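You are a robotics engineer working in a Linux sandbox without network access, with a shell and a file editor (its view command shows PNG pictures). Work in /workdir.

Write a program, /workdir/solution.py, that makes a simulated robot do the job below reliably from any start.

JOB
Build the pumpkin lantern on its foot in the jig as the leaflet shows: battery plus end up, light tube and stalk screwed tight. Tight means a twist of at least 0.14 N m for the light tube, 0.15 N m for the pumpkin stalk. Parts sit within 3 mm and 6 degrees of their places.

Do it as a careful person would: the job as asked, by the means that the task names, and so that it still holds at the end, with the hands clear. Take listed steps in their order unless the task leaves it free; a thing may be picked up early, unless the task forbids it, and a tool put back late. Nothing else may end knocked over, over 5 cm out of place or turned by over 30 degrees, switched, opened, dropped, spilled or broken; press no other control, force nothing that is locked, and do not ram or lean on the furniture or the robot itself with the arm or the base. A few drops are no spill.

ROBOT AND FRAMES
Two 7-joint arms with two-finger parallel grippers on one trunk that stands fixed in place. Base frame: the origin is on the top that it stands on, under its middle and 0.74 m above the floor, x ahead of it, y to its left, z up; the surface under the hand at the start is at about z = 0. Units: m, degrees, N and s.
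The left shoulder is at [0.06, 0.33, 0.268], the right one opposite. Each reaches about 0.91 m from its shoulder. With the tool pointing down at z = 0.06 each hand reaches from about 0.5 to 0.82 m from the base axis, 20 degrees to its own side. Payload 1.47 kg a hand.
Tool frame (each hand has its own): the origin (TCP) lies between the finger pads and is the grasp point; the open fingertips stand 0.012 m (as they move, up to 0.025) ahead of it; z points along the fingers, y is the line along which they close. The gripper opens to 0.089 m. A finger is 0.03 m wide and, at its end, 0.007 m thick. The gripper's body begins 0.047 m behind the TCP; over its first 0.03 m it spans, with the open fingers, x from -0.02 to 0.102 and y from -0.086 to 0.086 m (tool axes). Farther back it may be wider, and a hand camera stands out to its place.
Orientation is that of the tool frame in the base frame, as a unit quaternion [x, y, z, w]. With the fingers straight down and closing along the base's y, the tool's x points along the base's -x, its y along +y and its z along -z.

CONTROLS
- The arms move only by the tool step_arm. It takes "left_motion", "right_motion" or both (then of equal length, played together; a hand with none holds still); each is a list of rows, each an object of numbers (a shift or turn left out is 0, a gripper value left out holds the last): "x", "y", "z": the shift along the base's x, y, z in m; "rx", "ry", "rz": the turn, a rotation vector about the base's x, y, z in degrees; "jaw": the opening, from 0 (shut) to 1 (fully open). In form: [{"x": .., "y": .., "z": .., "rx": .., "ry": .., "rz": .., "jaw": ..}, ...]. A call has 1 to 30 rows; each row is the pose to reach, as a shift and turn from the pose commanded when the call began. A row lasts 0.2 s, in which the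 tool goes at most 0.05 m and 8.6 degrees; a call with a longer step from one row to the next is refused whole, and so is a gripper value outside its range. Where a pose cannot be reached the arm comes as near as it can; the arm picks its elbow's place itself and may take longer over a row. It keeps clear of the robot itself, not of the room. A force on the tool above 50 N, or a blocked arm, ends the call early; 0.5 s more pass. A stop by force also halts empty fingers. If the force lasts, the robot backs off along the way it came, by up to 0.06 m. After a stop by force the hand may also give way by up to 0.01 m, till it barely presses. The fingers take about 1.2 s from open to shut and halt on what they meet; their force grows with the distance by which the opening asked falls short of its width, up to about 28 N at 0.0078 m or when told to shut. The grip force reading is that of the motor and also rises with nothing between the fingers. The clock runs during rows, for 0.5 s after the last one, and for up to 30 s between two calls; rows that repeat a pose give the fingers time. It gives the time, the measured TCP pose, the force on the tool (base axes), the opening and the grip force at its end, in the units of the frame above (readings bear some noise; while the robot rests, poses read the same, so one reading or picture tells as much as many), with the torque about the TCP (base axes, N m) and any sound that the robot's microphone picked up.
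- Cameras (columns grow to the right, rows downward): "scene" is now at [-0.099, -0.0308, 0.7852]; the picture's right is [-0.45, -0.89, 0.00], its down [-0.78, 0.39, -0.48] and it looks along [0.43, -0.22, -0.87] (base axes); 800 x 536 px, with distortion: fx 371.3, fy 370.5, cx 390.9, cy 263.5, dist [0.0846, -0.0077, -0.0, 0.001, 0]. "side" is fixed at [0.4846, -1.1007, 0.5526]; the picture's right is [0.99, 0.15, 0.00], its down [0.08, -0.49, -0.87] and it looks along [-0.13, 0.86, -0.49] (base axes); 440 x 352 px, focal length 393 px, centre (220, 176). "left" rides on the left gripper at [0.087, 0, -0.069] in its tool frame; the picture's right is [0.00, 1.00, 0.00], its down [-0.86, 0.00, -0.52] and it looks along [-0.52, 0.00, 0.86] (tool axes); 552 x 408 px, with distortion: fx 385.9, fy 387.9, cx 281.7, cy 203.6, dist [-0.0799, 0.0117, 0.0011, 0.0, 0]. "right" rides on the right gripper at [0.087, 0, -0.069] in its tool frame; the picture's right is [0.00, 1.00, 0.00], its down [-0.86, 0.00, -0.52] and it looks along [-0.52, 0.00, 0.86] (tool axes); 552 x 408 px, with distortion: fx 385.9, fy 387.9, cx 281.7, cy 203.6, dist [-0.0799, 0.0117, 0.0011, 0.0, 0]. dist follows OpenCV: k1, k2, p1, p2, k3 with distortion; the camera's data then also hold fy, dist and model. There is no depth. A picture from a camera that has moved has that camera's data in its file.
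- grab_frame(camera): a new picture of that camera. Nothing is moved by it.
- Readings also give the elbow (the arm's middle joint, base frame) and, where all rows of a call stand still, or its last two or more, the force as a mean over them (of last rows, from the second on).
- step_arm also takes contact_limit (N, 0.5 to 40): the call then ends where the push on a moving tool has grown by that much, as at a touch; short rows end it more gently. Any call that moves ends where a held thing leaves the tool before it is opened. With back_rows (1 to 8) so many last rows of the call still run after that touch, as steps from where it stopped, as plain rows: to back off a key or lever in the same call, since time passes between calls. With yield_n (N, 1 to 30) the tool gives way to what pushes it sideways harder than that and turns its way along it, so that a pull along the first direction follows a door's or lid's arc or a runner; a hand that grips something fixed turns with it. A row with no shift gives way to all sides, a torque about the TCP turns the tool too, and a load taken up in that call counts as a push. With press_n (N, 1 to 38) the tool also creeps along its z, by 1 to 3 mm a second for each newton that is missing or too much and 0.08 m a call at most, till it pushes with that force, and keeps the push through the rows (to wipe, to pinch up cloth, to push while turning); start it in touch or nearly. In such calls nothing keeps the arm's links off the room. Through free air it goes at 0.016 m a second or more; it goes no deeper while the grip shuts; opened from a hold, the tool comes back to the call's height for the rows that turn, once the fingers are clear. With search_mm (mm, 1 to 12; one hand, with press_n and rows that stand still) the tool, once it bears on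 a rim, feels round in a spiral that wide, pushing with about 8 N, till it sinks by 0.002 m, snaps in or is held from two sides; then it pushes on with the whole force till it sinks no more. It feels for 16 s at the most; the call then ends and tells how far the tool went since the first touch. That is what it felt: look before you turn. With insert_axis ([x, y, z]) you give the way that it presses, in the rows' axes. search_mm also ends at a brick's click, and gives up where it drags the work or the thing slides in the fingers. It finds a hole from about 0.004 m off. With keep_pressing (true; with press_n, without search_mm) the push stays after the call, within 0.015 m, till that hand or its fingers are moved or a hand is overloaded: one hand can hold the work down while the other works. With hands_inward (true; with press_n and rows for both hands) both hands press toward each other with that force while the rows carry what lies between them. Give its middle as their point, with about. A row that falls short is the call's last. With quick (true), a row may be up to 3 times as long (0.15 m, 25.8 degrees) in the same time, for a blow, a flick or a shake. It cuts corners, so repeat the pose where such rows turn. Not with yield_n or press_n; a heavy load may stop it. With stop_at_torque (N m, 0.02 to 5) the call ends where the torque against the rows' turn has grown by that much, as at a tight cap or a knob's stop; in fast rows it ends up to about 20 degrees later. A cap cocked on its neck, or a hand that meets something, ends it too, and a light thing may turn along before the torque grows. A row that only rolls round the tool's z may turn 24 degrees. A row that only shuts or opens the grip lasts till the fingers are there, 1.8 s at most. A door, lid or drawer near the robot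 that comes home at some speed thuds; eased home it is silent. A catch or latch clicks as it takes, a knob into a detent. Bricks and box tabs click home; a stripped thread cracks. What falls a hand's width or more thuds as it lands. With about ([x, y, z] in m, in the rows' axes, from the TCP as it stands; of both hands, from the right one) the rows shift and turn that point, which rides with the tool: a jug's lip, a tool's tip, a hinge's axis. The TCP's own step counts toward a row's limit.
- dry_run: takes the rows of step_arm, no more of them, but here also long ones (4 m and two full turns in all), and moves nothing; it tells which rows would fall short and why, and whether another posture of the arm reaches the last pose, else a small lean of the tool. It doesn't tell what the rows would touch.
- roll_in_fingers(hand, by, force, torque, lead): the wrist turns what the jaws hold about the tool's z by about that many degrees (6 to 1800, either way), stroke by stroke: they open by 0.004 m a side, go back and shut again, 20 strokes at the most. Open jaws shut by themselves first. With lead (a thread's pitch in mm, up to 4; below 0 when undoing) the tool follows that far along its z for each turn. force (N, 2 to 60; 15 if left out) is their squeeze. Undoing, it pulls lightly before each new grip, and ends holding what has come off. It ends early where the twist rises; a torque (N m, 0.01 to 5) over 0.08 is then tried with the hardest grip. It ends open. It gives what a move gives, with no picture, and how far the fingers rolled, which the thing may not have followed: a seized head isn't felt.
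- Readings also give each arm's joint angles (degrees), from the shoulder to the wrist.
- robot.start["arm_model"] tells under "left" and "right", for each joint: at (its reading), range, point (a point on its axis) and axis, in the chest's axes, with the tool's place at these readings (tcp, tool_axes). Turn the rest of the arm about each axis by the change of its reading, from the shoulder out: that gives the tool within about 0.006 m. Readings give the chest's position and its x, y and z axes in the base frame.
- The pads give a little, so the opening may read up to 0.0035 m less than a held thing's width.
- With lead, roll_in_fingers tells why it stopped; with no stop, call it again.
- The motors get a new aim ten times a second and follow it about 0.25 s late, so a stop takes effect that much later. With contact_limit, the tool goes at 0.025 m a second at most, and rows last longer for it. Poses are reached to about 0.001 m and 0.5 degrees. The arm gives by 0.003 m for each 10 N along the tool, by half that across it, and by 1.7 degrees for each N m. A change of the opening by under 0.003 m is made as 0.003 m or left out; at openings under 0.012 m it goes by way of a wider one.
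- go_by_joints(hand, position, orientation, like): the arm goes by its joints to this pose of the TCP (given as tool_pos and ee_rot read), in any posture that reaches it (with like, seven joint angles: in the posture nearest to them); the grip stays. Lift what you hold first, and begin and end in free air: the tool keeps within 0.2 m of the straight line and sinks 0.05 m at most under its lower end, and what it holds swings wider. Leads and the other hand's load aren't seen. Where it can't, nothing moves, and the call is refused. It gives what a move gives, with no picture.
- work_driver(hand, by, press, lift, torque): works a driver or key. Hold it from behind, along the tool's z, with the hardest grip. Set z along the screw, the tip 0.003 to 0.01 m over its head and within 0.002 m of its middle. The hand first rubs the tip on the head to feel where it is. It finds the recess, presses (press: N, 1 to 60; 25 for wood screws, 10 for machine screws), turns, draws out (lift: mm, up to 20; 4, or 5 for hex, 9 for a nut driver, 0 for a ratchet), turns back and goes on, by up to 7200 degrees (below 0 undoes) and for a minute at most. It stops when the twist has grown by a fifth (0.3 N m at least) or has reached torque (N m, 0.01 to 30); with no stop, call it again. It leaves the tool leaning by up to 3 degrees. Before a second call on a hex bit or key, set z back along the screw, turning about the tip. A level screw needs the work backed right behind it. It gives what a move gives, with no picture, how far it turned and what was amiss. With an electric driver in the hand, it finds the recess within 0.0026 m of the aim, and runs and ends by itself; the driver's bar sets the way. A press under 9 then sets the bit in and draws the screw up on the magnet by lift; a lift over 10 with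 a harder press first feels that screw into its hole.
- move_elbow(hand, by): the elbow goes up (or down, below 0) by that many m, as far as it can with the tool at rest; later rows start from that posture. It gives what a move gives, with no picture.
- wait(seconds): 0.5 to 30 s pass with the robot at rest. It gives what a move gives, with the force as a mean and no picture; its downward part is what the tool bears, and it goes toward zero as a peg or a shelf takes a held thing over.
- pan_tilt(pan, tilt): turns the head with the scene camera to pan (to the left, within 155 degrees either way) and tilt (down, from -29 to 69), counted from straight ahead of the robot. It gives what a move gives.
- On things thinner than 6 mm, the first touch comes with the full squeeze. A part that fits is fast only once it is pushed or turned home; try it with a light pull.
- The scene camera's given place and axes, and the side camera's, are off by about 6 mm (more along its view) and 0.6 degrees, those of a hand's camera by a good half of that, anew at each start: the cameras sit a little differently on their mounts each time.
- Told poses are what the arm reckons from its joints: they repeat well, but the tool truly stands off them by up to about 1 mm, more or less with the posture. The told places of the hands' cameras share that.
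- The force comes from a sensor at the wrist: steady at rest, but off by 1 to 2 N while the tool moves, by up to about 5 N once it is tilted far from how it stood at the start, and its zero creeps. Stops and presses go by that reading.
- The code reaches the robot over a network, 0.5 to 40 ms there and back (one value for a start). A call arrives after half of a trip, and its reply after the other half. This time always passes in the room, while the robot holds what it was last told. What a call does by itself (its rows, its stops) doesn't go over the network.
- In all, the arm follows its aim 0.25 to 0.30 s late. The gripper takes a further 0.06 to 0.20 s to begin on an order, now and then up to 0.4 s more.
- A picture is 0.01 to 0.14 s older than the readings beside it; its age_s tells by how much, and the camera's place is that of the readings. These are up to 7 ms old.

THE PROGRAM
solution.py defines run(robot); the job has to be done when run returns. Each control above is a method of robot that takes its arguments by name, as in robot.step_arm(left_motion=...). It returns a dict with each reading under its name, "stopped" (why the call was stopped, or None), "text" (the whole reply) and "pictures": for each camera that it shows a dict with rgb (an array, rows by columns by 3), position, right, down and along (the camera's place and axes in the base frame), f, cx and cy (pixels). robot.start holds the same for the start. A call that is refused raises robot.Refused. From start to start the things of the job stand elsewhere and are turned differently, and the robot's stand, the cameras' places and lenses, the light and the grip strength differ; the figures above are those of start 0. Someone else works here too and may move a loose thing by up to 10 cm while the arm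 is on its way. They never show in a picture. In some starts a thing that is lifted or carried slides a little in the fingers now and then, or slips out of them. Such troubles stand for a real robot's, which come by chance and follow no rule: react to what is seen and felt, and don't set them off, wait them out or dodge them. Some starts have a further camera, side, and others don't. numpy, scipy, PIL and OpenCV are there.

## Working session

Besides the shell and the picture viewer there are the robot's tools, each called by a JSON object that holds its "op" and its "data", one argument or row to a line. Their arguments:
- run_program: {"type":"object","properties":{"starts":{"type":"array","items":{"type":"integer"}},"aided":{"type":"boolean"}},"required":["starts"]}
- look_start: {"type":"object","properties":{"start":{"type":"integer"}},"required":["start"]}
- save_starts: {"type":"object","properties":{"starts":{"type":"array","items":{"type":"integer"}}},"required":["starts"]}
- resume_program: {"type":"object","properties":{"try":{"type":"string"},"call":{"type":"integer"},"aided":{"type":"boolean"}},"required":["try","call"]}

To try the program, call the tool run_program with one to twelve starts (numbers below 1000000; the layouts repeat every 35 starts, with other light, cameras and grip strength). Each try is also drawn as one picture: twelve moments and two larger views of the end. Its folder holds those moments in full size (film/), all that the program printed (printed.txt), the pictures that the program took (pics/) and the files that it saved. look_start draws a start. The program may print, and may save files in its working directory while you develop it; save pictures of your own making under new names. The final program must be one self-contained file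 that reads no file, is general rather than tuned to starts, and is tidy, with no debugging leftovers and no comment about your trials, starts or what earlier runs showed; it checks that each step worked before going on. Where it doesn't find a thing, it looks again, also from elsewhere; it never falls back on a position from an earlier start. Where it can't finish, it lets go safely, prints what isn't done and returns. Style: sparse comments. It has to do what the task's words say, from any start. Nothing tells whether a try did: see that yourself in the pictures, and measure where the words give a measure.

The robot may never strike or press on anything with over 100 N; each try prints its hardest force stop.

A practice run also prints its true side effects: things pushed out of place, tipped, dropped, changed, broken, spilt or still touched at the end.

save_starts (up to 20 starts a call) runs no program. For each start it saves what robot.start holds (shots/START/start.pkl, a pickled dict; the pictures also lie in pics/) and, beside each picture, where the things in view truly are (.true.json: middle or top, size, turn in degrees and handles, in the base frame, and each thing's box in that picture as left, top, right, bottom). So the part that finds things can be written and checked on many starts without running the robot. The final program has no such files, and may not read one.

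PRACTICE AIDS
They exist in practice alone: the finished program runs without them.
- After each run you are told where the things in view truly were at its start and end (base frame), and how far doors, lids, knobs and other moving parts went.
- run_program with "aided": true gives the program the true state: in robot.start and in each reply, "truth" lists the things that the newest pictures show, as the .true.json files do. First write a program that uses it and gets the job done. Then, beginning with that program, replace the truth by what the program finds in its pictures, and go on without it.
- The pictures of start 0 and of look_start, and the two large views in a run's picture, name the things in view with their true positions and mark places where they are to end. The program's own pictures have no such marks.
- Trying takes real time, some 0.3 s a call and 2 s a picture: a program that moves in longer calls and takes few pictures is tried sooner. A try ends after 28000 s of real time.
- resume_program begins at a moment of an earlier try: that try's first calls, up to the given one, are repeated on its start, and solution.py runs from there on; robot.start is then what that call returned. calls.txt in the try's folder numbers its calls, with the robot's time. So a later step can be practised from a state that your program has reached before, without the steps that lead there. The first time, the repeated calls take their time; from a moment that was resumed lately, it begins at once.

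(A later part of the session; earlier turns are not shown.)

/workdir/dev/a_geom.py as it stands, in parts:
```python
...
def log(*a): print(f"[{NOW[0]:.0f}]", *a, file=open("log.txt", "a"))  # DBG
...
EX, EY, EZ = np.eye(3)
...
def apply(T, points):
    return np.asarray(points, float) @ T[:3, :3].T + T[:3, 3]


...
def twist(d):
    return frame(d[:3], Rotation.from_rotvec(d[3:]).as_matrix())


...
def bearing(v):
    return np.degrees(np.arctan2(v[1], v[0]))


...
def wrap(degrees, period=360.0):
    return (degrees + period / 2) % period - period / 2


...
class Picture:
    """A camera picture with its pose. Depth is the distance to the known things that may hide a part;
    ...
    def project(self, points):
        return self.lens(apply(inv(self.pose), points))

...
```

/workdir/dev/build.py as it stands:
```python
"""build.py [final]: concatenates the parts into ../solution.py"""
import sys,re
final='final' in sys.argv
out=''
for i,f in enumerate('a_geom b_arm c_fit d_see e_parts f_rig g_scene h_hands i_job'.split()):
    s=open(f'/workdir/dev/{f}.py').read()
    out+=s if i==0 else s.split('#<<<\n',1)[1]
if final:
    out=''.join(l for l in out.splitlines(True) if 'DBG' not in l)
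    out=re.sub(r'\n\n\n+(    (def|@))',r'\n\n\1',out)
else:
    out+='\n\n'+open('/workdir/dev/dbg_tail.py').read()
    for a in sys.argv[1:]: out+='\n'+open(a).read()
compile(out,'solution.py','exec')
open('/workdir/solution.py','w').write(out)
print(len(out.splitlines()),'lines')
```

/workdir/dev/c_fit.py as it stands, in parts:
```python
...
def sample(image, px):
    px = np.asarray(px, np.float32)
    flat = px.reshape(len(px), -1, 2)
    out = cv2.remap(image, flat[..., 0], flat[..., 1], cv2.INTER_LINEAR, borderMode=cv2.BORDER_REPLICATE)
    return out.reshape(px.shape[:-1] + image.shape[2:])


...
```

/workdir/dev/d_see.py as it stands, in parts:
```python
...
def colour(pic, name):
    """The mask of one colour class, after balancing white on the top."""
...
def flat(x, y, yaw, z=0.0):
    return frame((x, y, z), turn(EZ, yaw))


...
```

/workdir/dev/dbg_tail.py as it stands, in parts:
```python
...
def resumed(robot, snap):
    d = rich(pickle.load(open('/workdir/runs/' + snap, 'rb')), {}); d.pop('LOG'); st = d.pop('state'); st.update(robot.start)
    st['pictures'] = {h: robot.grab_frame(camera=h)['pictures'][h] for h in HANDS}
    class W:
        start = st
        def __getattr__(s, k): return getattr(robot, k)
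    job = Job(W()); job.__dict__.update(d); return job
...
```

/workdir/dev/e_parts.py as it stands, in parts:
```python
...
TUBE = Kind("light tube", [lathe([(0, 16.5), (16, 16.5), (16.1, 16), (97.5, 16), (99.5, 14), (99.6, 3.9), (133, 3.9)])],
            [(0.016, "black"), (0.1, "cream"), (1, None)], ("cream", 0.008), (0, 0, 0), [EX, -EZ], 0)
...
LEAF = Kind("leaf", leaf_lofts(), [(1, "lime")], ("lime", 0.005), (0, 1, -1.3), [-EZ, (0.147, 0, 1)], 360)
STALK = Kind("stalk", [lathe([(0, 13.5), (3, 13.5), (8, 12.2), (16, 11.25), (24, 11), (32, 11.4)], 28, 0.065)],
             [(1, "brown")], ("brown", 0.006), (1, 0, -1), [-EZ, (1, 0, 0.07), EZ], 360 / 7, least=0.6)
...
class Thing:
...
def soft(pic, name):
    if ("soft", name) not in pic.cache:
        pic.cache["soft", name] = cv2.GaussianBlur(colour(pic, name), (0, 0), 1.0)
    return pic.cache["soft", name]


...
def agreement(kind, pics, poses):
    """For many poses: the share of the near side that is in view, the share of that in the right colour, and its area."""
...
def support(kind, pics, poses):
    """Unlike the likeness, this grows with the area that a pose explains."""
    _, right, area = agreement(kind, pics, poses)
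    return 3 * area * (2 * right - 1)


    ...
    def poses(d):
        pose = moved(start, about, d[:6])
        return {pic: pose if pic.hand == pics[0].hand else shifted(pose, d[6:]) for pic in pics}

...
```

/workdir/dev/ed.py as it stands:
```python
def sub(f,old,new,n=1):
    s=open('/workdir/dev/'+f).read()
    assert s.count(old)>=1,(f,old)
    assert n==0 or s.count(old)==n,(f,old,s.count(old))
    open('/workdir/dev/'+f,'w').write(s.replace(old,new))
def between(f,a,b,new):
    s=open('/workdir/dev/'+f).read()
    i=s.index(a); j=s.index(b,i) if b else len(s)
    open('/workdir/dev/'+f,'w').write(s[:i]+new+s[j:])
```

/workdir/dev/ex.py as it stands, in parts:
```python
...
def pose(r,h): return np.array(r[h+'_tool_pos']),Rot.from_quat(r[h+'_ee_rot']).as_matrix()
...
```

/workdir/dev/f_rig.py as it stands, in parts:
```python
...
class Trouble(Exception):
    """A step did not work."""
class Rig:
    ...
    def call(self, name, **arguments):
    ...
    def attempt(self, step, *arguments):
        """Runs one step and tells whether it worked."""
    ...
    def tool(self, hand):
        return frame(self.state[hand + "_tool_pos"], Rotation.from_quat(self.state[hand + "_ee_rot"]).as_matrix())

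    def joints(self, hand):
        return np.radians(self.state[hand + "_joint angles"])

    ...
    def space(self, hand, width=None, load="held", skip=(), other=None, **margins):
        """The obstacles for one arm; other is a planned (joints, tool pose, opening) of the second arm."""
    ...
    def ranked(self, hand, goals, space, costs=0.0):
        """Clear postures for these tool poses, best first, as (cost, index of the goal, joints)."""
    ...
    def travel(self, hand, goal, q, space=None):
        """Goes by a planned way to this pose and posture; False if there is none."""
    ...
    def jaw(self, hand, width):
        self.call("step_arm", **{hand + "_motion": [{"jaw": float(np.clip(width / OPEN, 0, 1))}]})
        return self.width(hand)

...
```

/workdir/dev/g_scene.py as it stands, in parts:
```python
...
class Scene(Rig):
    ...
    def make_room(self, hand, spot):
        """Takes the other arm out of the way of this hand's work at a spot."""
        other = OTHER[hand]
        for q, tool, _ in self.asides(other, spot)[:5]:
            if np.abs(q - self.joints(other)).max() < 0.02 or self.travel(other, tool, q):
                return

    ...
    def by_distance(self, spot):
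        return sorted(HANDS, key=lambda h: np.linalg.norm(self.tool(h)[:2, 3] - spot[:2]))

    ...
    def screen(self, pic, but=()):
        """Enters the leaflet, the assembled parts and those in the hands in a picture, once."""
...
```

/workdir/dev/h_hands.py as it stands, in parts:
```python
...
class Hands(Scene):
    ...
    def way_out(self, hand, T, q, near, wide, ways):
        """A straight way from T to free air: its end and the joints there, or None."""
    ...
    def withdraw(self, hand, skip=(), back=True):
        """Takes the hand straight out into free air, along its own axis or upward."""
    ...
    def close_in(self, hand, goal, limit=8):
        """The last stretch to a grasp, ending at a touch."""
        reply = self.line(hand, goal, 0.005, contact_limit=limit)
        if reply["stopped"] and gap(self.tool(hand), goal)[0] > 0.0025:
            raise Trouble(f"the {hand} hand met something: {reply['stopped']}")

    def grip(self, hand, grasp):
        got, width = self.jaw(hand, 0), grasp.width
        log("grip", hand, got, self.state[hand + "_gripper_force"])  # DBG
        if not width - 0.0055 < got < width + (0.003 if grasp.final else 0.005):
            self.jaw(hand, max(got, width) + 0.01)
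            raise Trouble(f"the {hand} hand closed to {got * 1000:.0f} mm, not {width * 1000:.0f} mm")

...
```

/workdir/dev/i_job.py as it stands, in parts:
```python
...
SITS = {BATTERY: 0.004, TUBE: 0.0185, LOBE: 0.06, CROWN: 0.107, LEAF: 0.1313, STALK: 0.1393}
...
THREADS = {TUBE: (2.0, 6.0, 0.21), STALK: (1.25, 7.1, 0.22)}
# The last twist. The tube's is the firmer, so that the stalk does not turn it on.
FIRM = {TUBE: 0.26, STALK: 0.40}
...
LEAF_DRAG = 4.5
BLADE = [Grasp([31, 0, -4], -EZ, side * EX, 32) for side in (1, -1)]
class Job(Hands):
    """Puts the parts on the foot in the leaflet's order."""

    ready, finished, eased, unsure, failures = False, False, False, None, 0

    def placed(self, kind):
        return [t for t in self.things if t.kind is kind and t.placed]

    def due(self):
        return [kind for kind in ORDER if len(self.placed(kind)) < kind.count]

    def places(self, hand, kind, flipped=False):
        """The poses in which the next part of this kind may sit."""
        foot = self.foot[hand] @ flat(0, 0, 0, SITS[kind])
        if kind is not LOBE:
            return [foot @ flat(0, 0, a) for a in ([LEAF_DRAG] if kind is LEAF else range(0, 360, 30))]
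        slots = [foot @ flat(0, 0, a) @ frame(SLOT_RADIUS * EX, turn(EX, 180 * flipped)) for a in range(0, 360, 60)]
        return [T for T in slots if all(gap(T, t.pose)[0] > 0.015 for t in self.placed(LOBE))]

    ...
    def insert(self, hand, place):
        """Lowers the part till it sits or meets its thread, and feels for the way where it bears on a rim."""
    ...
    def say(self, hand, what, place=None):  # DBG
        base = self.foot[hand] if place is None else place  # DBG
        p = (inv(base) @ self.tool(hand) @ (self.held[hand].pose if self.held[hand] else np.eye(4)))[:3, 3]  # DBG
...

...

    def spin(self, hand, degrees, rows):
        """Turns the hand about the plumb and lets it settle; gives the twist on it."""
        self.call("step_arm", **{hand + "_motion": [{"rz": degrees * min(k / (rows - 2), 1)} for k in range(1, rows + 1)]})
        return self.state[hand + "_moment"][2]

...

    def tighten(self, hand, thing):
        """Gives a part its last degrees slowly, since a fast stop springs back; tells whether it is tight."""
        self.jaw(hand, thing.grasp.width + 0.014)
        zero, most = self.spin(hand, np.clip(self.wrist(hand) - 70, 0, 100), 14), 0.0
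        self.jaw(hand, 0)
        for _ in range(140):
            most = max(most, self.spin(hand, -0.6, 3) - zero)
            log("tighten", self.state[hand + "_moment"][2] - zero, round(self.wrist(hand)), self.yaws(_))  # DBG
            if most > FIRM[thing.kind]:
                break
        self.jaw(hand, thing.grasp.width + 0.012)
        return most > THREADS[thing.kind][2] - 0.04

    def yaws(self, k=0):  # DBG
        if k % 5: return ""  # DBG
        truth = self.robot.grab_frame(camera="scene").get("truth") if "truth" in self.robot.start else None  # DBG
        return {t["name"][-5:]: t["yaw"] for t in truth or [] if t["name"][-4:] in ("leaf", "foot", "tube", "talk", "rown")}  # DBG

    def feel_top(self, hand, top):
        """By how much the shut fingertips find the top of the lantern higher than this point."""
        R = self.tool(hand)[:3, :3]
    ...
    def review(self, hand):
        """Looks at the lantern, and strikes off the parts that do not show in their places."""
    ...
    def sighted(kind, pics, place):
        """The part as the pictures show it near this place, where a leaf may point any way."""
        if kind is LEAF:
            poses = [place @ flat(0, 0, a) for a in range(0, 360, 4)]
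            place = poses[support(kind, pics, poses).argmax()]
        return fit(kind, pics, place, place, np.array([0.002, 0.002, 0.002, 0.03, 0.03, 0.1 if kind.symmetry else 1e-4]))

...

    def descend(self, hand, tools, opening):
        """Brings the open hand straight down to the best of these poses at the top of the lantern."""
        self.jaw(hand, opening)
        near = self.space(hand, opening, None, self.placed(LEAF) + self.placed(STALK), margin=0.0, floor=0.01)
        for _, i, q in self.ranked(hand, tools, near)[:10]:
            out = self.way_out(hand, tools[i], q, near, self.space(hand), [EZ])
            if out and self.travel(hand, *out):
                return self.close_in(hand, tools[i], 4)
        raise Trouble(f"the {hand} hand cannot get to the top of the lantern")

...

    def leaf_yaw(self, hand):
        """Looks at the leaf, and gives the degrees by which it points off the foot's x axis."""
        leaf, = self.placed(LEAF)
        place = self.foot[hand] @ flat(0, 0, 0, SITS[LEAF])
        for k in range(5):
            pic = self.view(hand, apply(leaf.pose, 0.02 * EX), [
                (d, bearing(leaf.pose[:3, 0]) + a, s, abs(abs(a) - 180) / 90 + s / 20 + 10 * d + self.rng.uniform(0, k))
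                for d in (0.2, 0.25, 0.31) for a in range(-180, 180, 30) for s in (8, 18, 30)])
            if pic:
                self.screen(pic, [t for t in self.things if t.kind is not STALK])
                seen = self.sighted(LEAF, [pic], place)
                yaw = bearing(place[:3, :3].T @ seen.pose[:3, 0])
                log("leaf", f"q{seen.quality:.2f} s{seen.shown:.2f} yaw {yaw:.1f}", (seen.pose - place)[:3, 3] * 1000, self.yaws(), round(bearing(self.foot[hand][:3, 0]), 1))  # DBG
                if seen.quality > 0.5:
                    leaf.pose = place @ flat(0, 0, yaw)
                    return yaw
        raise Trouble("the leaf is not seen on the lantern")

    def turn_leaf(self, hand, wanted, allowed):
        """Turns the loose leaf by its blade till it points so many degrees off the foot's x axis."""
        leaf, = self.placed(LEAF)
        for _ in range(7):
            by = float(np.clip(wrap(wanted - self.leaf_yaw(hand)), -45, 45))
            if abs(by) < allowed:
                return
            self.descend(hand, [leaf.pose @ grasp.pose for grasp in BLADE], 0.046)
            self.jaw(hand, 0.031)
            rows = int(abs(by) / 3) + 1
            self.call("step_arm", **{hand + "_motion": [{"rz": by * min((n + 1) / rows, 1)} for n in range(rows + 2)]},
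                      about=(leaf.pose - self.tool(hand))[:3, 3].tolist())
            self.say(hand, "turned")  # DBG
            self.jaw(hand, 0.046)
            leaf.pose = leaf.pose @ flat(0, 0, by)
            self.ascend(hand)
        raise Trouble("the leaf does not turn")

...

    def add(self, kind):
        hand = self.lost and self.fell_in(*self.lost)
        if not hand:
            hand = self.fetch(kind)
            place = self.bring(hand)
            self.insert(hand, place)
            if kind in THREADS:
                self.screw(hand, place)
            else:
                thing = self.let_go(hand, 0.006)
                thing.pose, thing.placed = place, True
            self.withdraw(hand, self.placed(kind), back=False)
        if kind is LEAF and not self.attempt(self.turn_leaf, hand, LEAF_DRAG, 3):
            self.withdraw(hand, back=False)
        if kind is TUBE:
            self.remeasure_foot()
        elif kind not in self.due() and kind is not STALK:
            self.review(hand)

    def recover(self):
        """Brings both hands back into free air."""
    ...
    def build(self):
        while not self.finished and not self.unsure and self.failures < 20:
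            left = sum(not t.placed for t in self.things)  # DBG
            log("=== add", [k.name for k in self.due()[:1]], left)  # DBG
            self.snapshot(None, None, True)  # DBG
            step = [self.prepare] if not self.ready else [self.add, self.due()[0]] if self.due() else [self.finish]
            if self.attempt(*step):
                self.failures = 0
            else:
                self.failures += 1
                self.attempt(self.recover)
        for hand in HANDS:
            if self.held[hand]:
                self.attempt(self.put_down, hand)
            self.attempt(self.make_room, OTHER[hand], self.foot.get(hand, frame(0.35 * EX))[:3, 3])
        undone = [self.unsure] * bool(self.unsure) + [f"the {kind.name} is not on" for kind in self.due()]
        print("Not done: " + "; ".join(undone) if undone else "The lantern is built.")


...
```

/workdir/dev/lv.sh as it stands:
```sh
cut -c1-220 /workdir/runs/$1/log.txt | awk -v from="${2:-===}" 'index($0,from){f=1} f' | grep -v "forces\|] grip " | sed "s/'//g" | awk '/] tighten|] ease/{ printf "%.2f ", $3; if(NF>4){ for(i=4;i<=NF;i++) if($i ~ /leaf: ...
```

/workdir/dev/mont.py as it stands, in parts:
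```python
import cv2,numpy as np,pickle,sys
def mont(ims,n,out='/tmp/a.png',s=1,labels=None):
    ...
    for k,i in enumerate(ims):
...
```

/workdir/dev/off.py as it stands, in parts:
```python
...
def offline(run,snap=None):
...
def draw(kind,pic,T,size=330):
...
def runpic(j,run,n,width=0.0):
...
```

{"op": "resume_program", "data": {
  "try": "039_start29",
  "call": 435,
  "aided": true
}}

```text
start 29: the program ran to its end; ended at 992 s after 193 calls; force stops 0; side effects: none; picture: runs/042_start29/film.png
truly, at the start (base frame, m): battery middle [0.371, 0.363, 0.025], turned 173.0 degrees; pumpkin lobe middle [0.499, 0.404, 0.019], turned -41.0 degrees; pumpkin lobe middle [0.197, 0.25, 0.019], turned 31.0 degrees; pumpkin lobe middle [0.66, 0.33, 0.019], turned 168.0 degrees; pumpkin lobe middle [0.526, 0.21, 0.019], turned -27.0 degrees; pumpkin lobe middle [0.416, 0.298, 0.019], turned 96.0 degrees; pumpkin lobe middle [0.284, 0.152, 0.019], turned -124.0 degrees; pumpkin crown middle [0.755, 0.451, 0.012], turned -87.0 degrees; pumpkin leaf middle [0.144, -0.038, 0.004], turned -131.0 degrees; light tube middle [0.353, 0.029, 0.016], turned -121.0 degrees; pumpkin stalk middle [0.407, -0.175, 0.016], turned -9.0 degrees; lantern leaflet middle [0.632, 0.007, 0.133], turned -126.0 degrees; lantern foot middle [0.375, 0.191, 0.016], turned -135.0 degrees
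truly, at the end (base frame, m): pumpkin lobe middle [0.331, 0.205, 0.06], turned 163.0 degrees; pumpkin lobe middle [0.364, 0.236, 0.06], turned 103.0 degrees; pumpkin lobe middle [0.409, 0.223, 0.06], turned 43.0 degrees; pumpkin lobe middle [0.419, 0.177, 0.06], turned -17.0 degrees; pumpkin lobe middle [0.341, 0.16, 0.06], turned -137.0 degrees; pumpkin lobe middle [0.385, 0.146, 0.06], turned -77.0 degrees; pumpkin crown middle [0.375, 0.192, 0.119], turned 150.0 degrees; pumpkin leaf middle [0.359, 0.178, 0.135], turned -142.0 degrees; light tube middle [0.375, 0.191, 0.085], turned 163.0 degrees; pumpkin stalk middle [0.375, 0.191, 0.155], turned -22.0 degrees; lantern foot middle [0.375, 0.191, 0.016], turned -137.0 degrees; lantern leaflet middle [0.632, 0.007, 0.133], turned -126.0 degrees
```

```bash
sh /workdir/dev/lv.sh 042_start29 "at engage"
```

```text
[765] at engage {crown: 154.0,  leaf: -131.0,  tube: 164.0, stalk: 13.0,  foot: -136.0}
[825] rolled 900.0 None {crown: 153.0,  leaf: -132.0,  tube: 163.0, stalk: -167.0,  foot: -137.0}
[885] rolled 1800.0 None {crown: 153.0,  leaf: -137.0,  tube: 163.0, stalk: 14.0,  foot: -137.0}
[912] rolled 2060.0 None {crown: 153.0,  leaf: -136.0,  tube: 163.0, stalk: 114.0,  foot: -137.0}
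-0.01 o153 e-136 u163 a110 o-137 | 0.00 o153 e-136 u163 a106 o-137 | 0.00 o153 e-136 u163 a102 o-137 | 0.01 o153 e-136 u163 a98 o-137 | 0.02 o153 e-136 u163 a94 o-137 | 0.00 o153 e-136 u163 a90 o-137 | 0.02 o153 e-136 u163 a86 o-137 | 0.00 o153 e-136 u163 a82 o-137 | 0.00 o153 e-136 u163 a78 o-137 | 0.01 o153 e-136 u163 a74 o-137 | 0.01 o153 e-136 u163 a70 o-137 | 0.00 o153 e-136 u163 a66 o-137 | 0.01 o153 e-136 u163 a62 o-137 | 0.00 o153 e-136 u163 a58 o-137 | 0.00 o153 e-136 u163 a54 o-137 | 0.00 o153 e-136 u163 a50 o-137 | 0.01 o153 e-136 u163 a46 o-137 | 0.01 o153 e-136 u163 a42 o-137 | 0.02 o153 e-136 u163 a38 o-137 | 0.00 o153 e-136 u163 a34 o-137 | 0.02 o153 e-136 u163 a30 o-137 | 0.01 o153 e-136 u163 a26 o-137 | 0.04 o153 e-137 u163 a22 o-137 | 0.04 o153 e-137 u163 a18 o-137 | 0.08 o153 e-137 u163 a14 o-137 | 0.08 o153 e-137 u163 a10 o-137 | 
[938] round
0.13 o153 e-137 u163 a6 o-137 | 0.16 o152 e-137 u163 a2 o-137 | 0.19 o152 e-138 u163 a-1 o-137 | 0.22 o152 e-138 u163 a-6 o-137 | 0.25 o152 e-138 u163 a-8 o-137 | 0.22 o152 e-138 u163 a-9 o-137 | 0.20 o152 e-138 u163 a-9 o-137 | 0.13 o152 e-138 u163 a-9 o-137 | 0.15 o152 e-138 u163 a-9 o-137 | 0.22 o152 e-139 u163 a-10 o-137 | 0.26 o152 e-139 u163 a-12 o-137 | 0.28 o152 e-139 u163 a-14 o-137 | 0.24 o152 e-139 u163 a-14 o-137 | 0.22 o152 e-139 u163 a-15 o-137 | 0.19 o152 e-139 u163 a-15 o-137 | 0.14 o152 e-139 u163 a-15 o-137 | 0.18 o152 e-139 u163 a-15 o-137 | 0.24 o152 e-139 u163 a-15 o-137 | 0.29 o152 e-140 u163 a-16 o-137 | 0.26 o151 e-140 u163 a-16 o-137 | 0.21 o151 e-140 u163 a-16 o-137 | 0.18 o151 e-140 u163 a-16 o-137 | 0.16 o151 e-140 u163 a-17 o-137 | 0.21 o151 e-140 u163 a-17 o-137 | 0.24 o151 e-140 u163 a-17 o-137 | 0.28 o151 e-140 u163 a-17 o-137 | 
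[964] round
0.26 o151 e-140 u163 a-17 o-137 | 0.25 o151 e-141 u163 a-18 o-137 | 0.19 o151 e-141 u163 a-18 o-137 | 0.14 o151 e-141 u163 a-18 o-137 | 0.18 o151 e-141 u163 a-18 o-137 | 0.25 o151 e-141 u163 a-18 o-137 | 0.28 o151 e-141 u163 a-19 o-137 | 0.25 o151 e-141 u163 a-19 o-137 | 0.22 o151 e-141 u163 a-19 o-137 | 0.21 o151 e-141 u163 a-19 o-137 | 0.13 o151 e-141 u163 a-19 o-137 | 0.23 o151 e-141 u163 a-19 o-137 | 0.31 o151 e-141 u163 a-20 o-137 | 0.29 o151 e-142 u163 a-20 o-137 | 0.25 o151 e-142 u163 a-20 o-137 | 0.18 o151 e-142 u163 a-20 o-137 | 0.17 o151 e-142 u163 a-20 o-137 | 0.16 o151 e-142 u163 a-20 o-137 | 0.17 o151 e-142 u163 a-21 o-137 | 0.29 o151 e-142 u163 a-21 o-137 | 0.28 o151 e-142 u163 a-21 o-137 | 0.23 o150 e-142 u163 a-21 o-137 | 0.22 o150 e-142 u163 a-21 o-137 | 0.16 o150 e-142 u163 a-22 o-137 | 0.17 o150 e-142 u163 a-22 o-137 | 0.27 o150 e-142 u163 a-22 o-137 | 
[990] round
```

```bash
cd /workdir; ls runs/041_start29/pics | tail -150 | grep -v scene | grep png; ls runs/040_start29/pics | grep -v scene | grep png | tr '\n' ' '
```

```text
693_right.png
718_right.png
741_right.png
760_right.png
940_right.png
481_right.png 482_left.png 483_right.png 486_right.png 491_right.png 498_right.png 501_left.png 504_right.png 539_right.png 580_right.png 584_right.png 588_right.png 601_right.png 612_right.png 623_right.png 634_right.png 645_right.png 656_right.png 710_right.png 751_right.png 764_right.png 775_right.png 786_right.png 797_right.png 801_right.png 805_right.png 816_right.png 827_right.png 922_right.png 
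```

```bash
cd /workdir/dev; cat > /tmp/t.py <<'EOF'
import sys; sys.path.insert(0,'/workdir/dev')
from off import *
ims=[];lab=[]
for run,ns in (('041_start29',(693,718,741,760,940)),('040_start29',(580,588,797,816))):
    j=offline(run,'end')
    for n in ns:
        p=runpic(j,run,n,0.04); j.screen(p,[t for t in j.things if t.kind is not STALK])
        place=j.foot['right']@flat(0,0,0,SITS[LEAF])
        A=np.arange(-60,80,4); poses=[place@flat(0,0,a) for a in A]
        s,r,ar=agreement(LEAF,[p],poses)
        seen=j.sighted(LEAF,[p],place); y=bearing(place[:3,:3].T@seen.pose[:3,0])
        print(n,round(y,1),round(seen.quality,2),'best sup',A[support(LEAF,[p],poses).argmax()],'right',A[r.argmax()],r.max().round(2), np.round(r[::2],2))
        im=draw(LEAF,p,seen.pose); ims.append(im); lab.append(f'{n} {y:.1f} q{seen.quality:.2f}')
        if n in (940,580,797):
            q=copy=Picture.__new__(Picture); q.__dict__.update(p.__dict__); q.rgb=(colour(p,'lime')[...,None]*[255,255,255]*0.7+0.3*p.rgb).astype(np.uint8); ims.append(draw(LEAF,q,seen.pose)); lab.append('lime')
mont(ims,4,labels=lab)
EOF
python3 /tmp/t.py
```

```text
693 -13.9 0.89 best sup -16 right -16 1.0 [0.47 0.47 0.65 0.73 0.81 1.   0.98 0.92 0.91 0.75 0.48 0.34 0.33 0.17 0.03 0.   0.   0.  ]
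718 8.9 0.73 best sup 16 right 16 1.0 [0.   0.01 0.09 0.33 0.34 0.5  0.66 0.82 0.97 1.   0.99 0.84 0.59 0.55 0.43 0.36 0.36 0.14]
741 -4.3 0.72 best sup 4 right 0 1.0 [0.01 0.33 0.33 0.5  0.63 0.82 0.98 0.99 1.   0.92 0.74 0.55 0.42 0.37 0.35 0.17 0.1  0.01]
760 7.8 0.73 best sup 16 right 12 1.0 [0.01 0.01 0.21 0.33 0.36 0.52 0.71 0.84 0.97 1.   0.98 0.83 0.54 0.53 0.42 0.33 0.35 0.12]
940 -18.3 0.62 best sup -12 right -24 1.0 [0.35 0.5  0.63 0.82 1.   1.   1.   0.97 0.77 0.5  0.37 0.34 0.24 0.11 0.06 0.03 0.06 0.07]
580 60.0 0.0 best sup 60 right 44 1.0 [0.08 0.05 0.04 0.03 0.03 0.05 0.08 0.28 0.37 0.4  0.58 0.67 0.86 1.   1.   1.   0.84 0.54]
588 45.8 0.92 best sup 40 right 44 0.99 [0.   0.   0.   0.   0.05 0.15 0.23 0.34 0.44 0.43 0.57 0.66 0.84 0.99 0.91 0.93 0.8  0.51]
797 28.0 0.0 best sup 28 right 24 1.0 [0.   0.   0.   0.1  0.33 0.34 0.5  0.66 0.81 0.95 1.   1.   0.85 0.59 0.57 0.47 0.36 0.34]
816 19.3 0.68 best sup 28 right 24 1.0 [0.   0.   0.   0.09 0.33 0.34 0.5  0.66 0.81 0.95 1.   1.   0.85 0.6  0.56 0.46 0.37 0.35]
```

View /tmp/a.png

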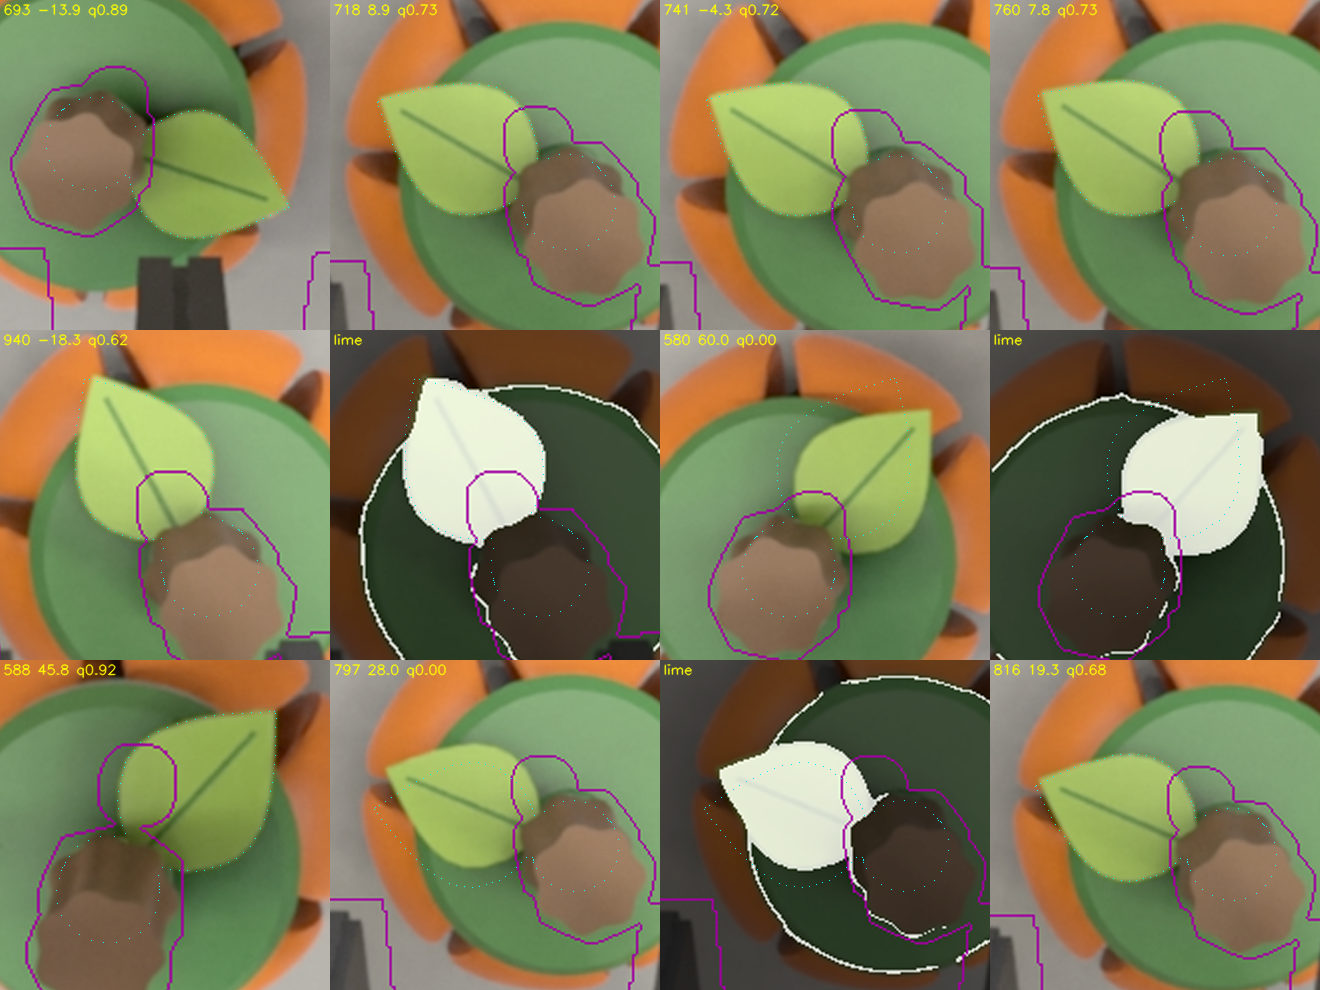

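```bash
cd /workdir/dev; python3 - <<'EOF'
from ed import *
sub('i_job.py','''            poses = [place @ flat(0, 0, a) for a in range(0, 360, 4)]
            place = poses[support(kind, pics, poses).argmax()]
''','''            poses = [place @ flat(0, 0, a) for a in range(0, 360, 2)]
            blades = np.array([apply(T, kind.points[kind.points[:, 0] > 0.018]) for T in poses])
            place = poses[sum(sample(soft(pic, "lime"), pic.project(blades)).sum(1) for pic in pics).argmax()]
''')
EOF
cat > /tmp/t.py <<'EOF'
import sys; sys.path.insert(0,'/workdir/dev')
from off import *
for run,ns,tr in (('041_start29',(693,718,741,760,940),(-151,-131,-145,-133,-161)),('040_start29',(539,580,584,588,601,612,623,634,645,656,710,751,764,775,786,797,801,805,816,827,922),(-138,-90,-90,-90,-115,-117,-118,-119,-121,-122,-137,-89,-118,-120,-121,-122,-122,-122,-123,-124,-147))):
    j=offline(run,'end')
    for n,t in zip(ns,tr):
        p=runpic(j,run,n,0.04); j.screen(p,[t for t in j.things if t.kind is not STALK])
        place=j.foot['right']@flat(0,0,0,SITS[LEAF])
        seen=j.sighted(LEAF,[p],place); y=bearing(seen.pose[:3,0])
        print(n,round(y-t,1),round(seen.quality,2),(seen.pose-place)[:3,3]*1000)
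EOF
python3 /tmp/t.py
```

```text
693 0.3 0.89 [ 0.07  0.12 -1.18]
718 0.5 0.89 [ 1.23 -0.72 -1.6 ]
741 0.8 0.92 [ 0.84 -0.95 -1.62]
760 1.1 0.9 [ 0.98 -0.54 -1.66]
940 0.6 0.9 [ 0.87 -1.09 -1.59]
539 0.0 0.9 [ 0.15  0.41 -1.29]
580 0.0 0.91 [ 0.29  0.95 -1.05]
584 -0.0 0.92 [ 0.35  0.98 -0.97]
588 -0.9 0.92 [ 0.8   0.99 -0.67]
601 0.3 0.89 [-0.12  0.42 -0.88]
612 0.7 0.93 [ 0.8  -0.56 -1.16]
623 0.3 0.93 [ 0.89 -0.58 -1.46]
634 0.3 0.92 [ 0.83 -0.71 -1.35]
645 0.7 0.9 [ 0.79 -0.68 -1.14]
656 0.5 0.9 [ 0.81 -0.61 -1.39]
710 -0.1 0.91 [-0.11  0.49 -1.39]
751 0.7 0.91 [ 0.05  1.05 -1.03]
764 -0.4 0.94 [-0.42  0.5  -1.26]
775 0.7 0.93 [ 0.62 -0.66 -1.4 ]
786 0.5 0.93 [ 0.6  -0.74 -1.23]
797 0.6 0.92 [ 0.61 -0.54 -1.29]
801 0.3 0.93 [ 0.18 -0.9  -1.17]
805 0.5 0.93 [ 0.61 -0.33 -1.15]
816 1.3 0.91 [ 0.79 -0.54 -1.27]
827 1.2 0.94 [ 0.82 -0.6  -1.24]
922 -0.3 0.89 [-0.52  0.68 -0.85]
```

```bash
cd /workdir/dev; cat > /tmp/e.py <<'EOF'
f='/workdir/dev/i_job.py'
s=open(f).read()
def between(a,b,new):
    global s
    i=s.index(a); k=s.index(b,i); s=s[:i]+new+s[k:]
between('# The last twist.','BLADE = ','''# The last twist in N m, and the step in degrees by which it is reached.
FIRM = {TUBE: (0.26, 0.6), STALK: (0.28, 2.5)}
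# The stalk takes the leaf along, so the leaf is put on this many degrees ahead.
LEAF_LEAD = 30
''')
s=s.replace('[LEAF_DRAG] if kind is LEAF','[LEAF_LEAD] if kind is LEAF')
between('    def spin(self','    def yaws(','''    def tighten(self, hand, thing):
        """Gives a part its last degrees slowly, since a fast stop springs back; tells whether it is tight."""
        def spin(degrees, rows):
            self.call("step_arm", **{hand + "_motion": [{"rz": degrees * min(k / (rows - 2), 1)} for k in range(1, rows + 1)]})
            return self.state[hand + "_moment"][2]

        firm, step = FIRM[thing.kind]
        self.jaw(hand, thing.grasp.width + 0.014)
        wrist = np.degrees(self.joints(hand)[6]) * self.arms[hand].spin[6] @ self.arms[hand].rest[:3, 2]
        zero, most = spin(np.clip(wrist - 70, 0, 100), 14), 0.0
        self.jaw(hand, 0)
        for _ in range(int(85 / step)):
            most = max(most, spin(-step, 3) - zero)
            log("tighten", self.state[hand + "_moment"][2] - zero, 0, self.yaws(_))  # DBG
            if most > firm:
                break
        self.jaw(hand, thing.grasp.width + 0.012)
        return most > THREADS[thing.kind][2] - 0.04

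''')
between('    def descend(self','    def leaf_yaw(','')
between('    def turn_leaf(self','    def add(self','''    def grip_blade(self, hand, leaf):
        tools = [leaf.pose @ grasp.pose for grasp in BLADE]
        self.jaw(hand, 0.046)
        near = self.space(hand, 0.046, None, self.placed(LEAF) + self.placed(STALK), margin=0.0, floor=0.01)
        for _, i, q in self.ranked(hand, tools, near)[:10]:
            out = self.way_out(hand, tools[i], q, near, self.space(hand), [EZ])
            if out and self.travel(hand, *out):
                self.close_in(hand, tools[i], 4)
                return self.grip(hand, BLADE[i])
        raise Trouble(f"the {hand} hand cannot get to the leaf")

    def turn_leaf(self, hand, wanted, allowed):
        """Turns the leaf by its blade till it points so many degrees off the foot's x axis.

        Under the stalk it is only turned clockwise, which cannot undo a thread."""
        leaf, = self.placed(LEAF)
        for _ in range(14):
            off = wrap(self.leaf_yaw(hand) - wanted)
            if -2 * allowed < off < allowed:
                return
            by = -float(np.clip(off % 360 if self.placed(STALK) else off, -45, 45))
            self.grip_blade(hand, leaf)
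            rows = int(abs(by) / 3) + 1
            self.call("step_arm", **{hand + "_motion": [{"rz": by * min((k + 1) / rows, 1)} for k in range(rows + 2)]},
                      about=(leaf.pose - self.tool(hand))[:3, 3].tolist())
            self.say(hand, "turned")  # DBG
            self.jaw(hand, 0.046)
            leaf.pose = leaf.pose @ flat(0, 0, by)
            self.withdraw(hand, self.placed(LEAF) + self.placed(STALK), back=False)
        raise Trouble("the leaf does not turn")

    def finish(self):
        spot = self.foot["left"][:3, 3]
        hand = self.by_distance(spot)[self.failures % 2]
        self.make_room(hand, spot)
        self.turn_leaf(hand, 0.5, 2.5)
        self.review(hand)
        self.finished = True

''')
s=s.replace('''        if kind is LEAF and not self.attempt(self.turn_leaf, hand, LEAF_DRAG, 3):
            self.withdraw(hand, back=False)
''','''        if kind is LEAF and not self.attempt(self.turn_leaf, hand, LEAF_LEAD, 6):
            self.recover()
''')
s=s.replace("ready, finished, eased, unsure, failures = False, False, False, None, 0","ready, finished, unsure, failures = False, False, None, 0")
between('        undone = [','\n\n\ndef run','''        undone = [self.unsure] * bool(self.unsure) + [f"the {kind.name} is not on" for kind in self.due()]
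        print("The lantern is built." if self.finished else "Not done: " + ("; ".join(undone) or "the leaf is not set straight"))''')
open(f,'w').write(s)
EOF
python3 /tmp/e.py; cat > /tmp/r.py <<'EOF'
def run(robot):
    job = resumed(robot, '039_start29/step_0740.pkl')
    job.turn_leaf('right', -10, 3)
    finish(job)
EOF
python3 build.py /tmp/r.py
```

```text
2493 lines
```

{"op": "resume_program", "data": {
  "try": "039_start29",
  "call": 435,
  "aided": true
}}

```text
start 29: the program ran to its end; ended at 1484 s after 589 calls; force stops 0; side effects: none; picture: runs/043_start29/film.png
truly, at the start (base frame, m): battery middle [0.371, 0.363, 0.025], turned 173.0 degrees; pumpkin lobe middle [0.499, 0.404, 0.019], turned -41.0 degrees; pumpkin lobe middle [0.197, 0.25, 0.019], turned 31.0 degrees; pumpkin lobe middle [0.66, 0.33, 0.019], turned 168.0 degrees; pumpkin lobe middle [0.526, 0.21, 0.019], turned -27.0 degrees; pumpkin lobe middle [0.416, 0.298, 0.019], turned 96.0 degrees; pumpkin lobe middle [0.284, 0.152, 0.019], turned -124.0 degrees; pumpkin crown middle [0.755, 0.451, 0.012], turned -87.0 degrees; pumpkin leaf middle [0.144, -0.038, 0.004], turned -131.0 degrees; light tube middle [0.353, 0.029, 0.016], turned -121.0 degrees; pumpkin stalk middle [0.407, -0.175, 0.016], turned -9.0 degrees; lantern leaflet middle [0.632, 0.007, 0.133], turned -126.0 degrees; lantern foot middle [0.375, 0.191, 0.016], turned -135.0 degrees
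truly, at the end (base frame, m): pumpkin lobe middle [0.33, 0.199, 0.066], turned 164.0 degrees; pumpkin lobe middle [0.363, 0.23, 0.069], turned 104.0 degrees; pumpkin lobe middle [0.408, 0.218, 0.069], turned 43.0 degrees; pumpkin lobe middle [0.418, 0.172, 0.065], turned -16.0 degrees; pumpkin lobe middle [0.341, 0.154, 0.062], turned -136.0 degrees; pumpkin lobe middle [0.384, 0.141, 0.061], turned -77.0 degrees; pumpkin crown middle [0.374, 0.181, 0.123], turned 102.0 degrees; pumpkin leaf middle [0.391, 0.189, 0.14], turned 30.0 degrees; light tube middle [0.373, 0.184, 0.089], turned 164.0 degrees; pumpkin stalk middle [0.372, 0.177, 0.159], turned 83.0 degrees
add: the stalk slipped out of the right hand
finish: the leaf is not seen on the lantern
finish: the leaf is not seen on the lantern
finish: the leaf is not seen on the lantern
finish: the leaf is not seen on the lantern
finish: the leaf is not seen on the lantern
finish: the leaf is not seen on the lantern
finish: the leaf is not seen on the lantern
finish: the leaf is not seen on the lantern
finish: the leaf is not seen on the lantern
finish: the leaf is not seen on the lantern
finish: the leaf is not seen on the lantern
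finish: the leaf is not seen on the lantern
finish: the leaf is not seen on the lantern
finish: the leaf is not seen on the lantern
finish: the leaf is not seen on the lantern
finish: the leaf is not seen on the lantern
finish: the leaf is not seen on the lantern
finish: the leaf is not seen on the lantern
finish: the leaf is not seen on the lantern
finish: the leaf is not seen on the lantern
Not done: the leaf is not set straight
```

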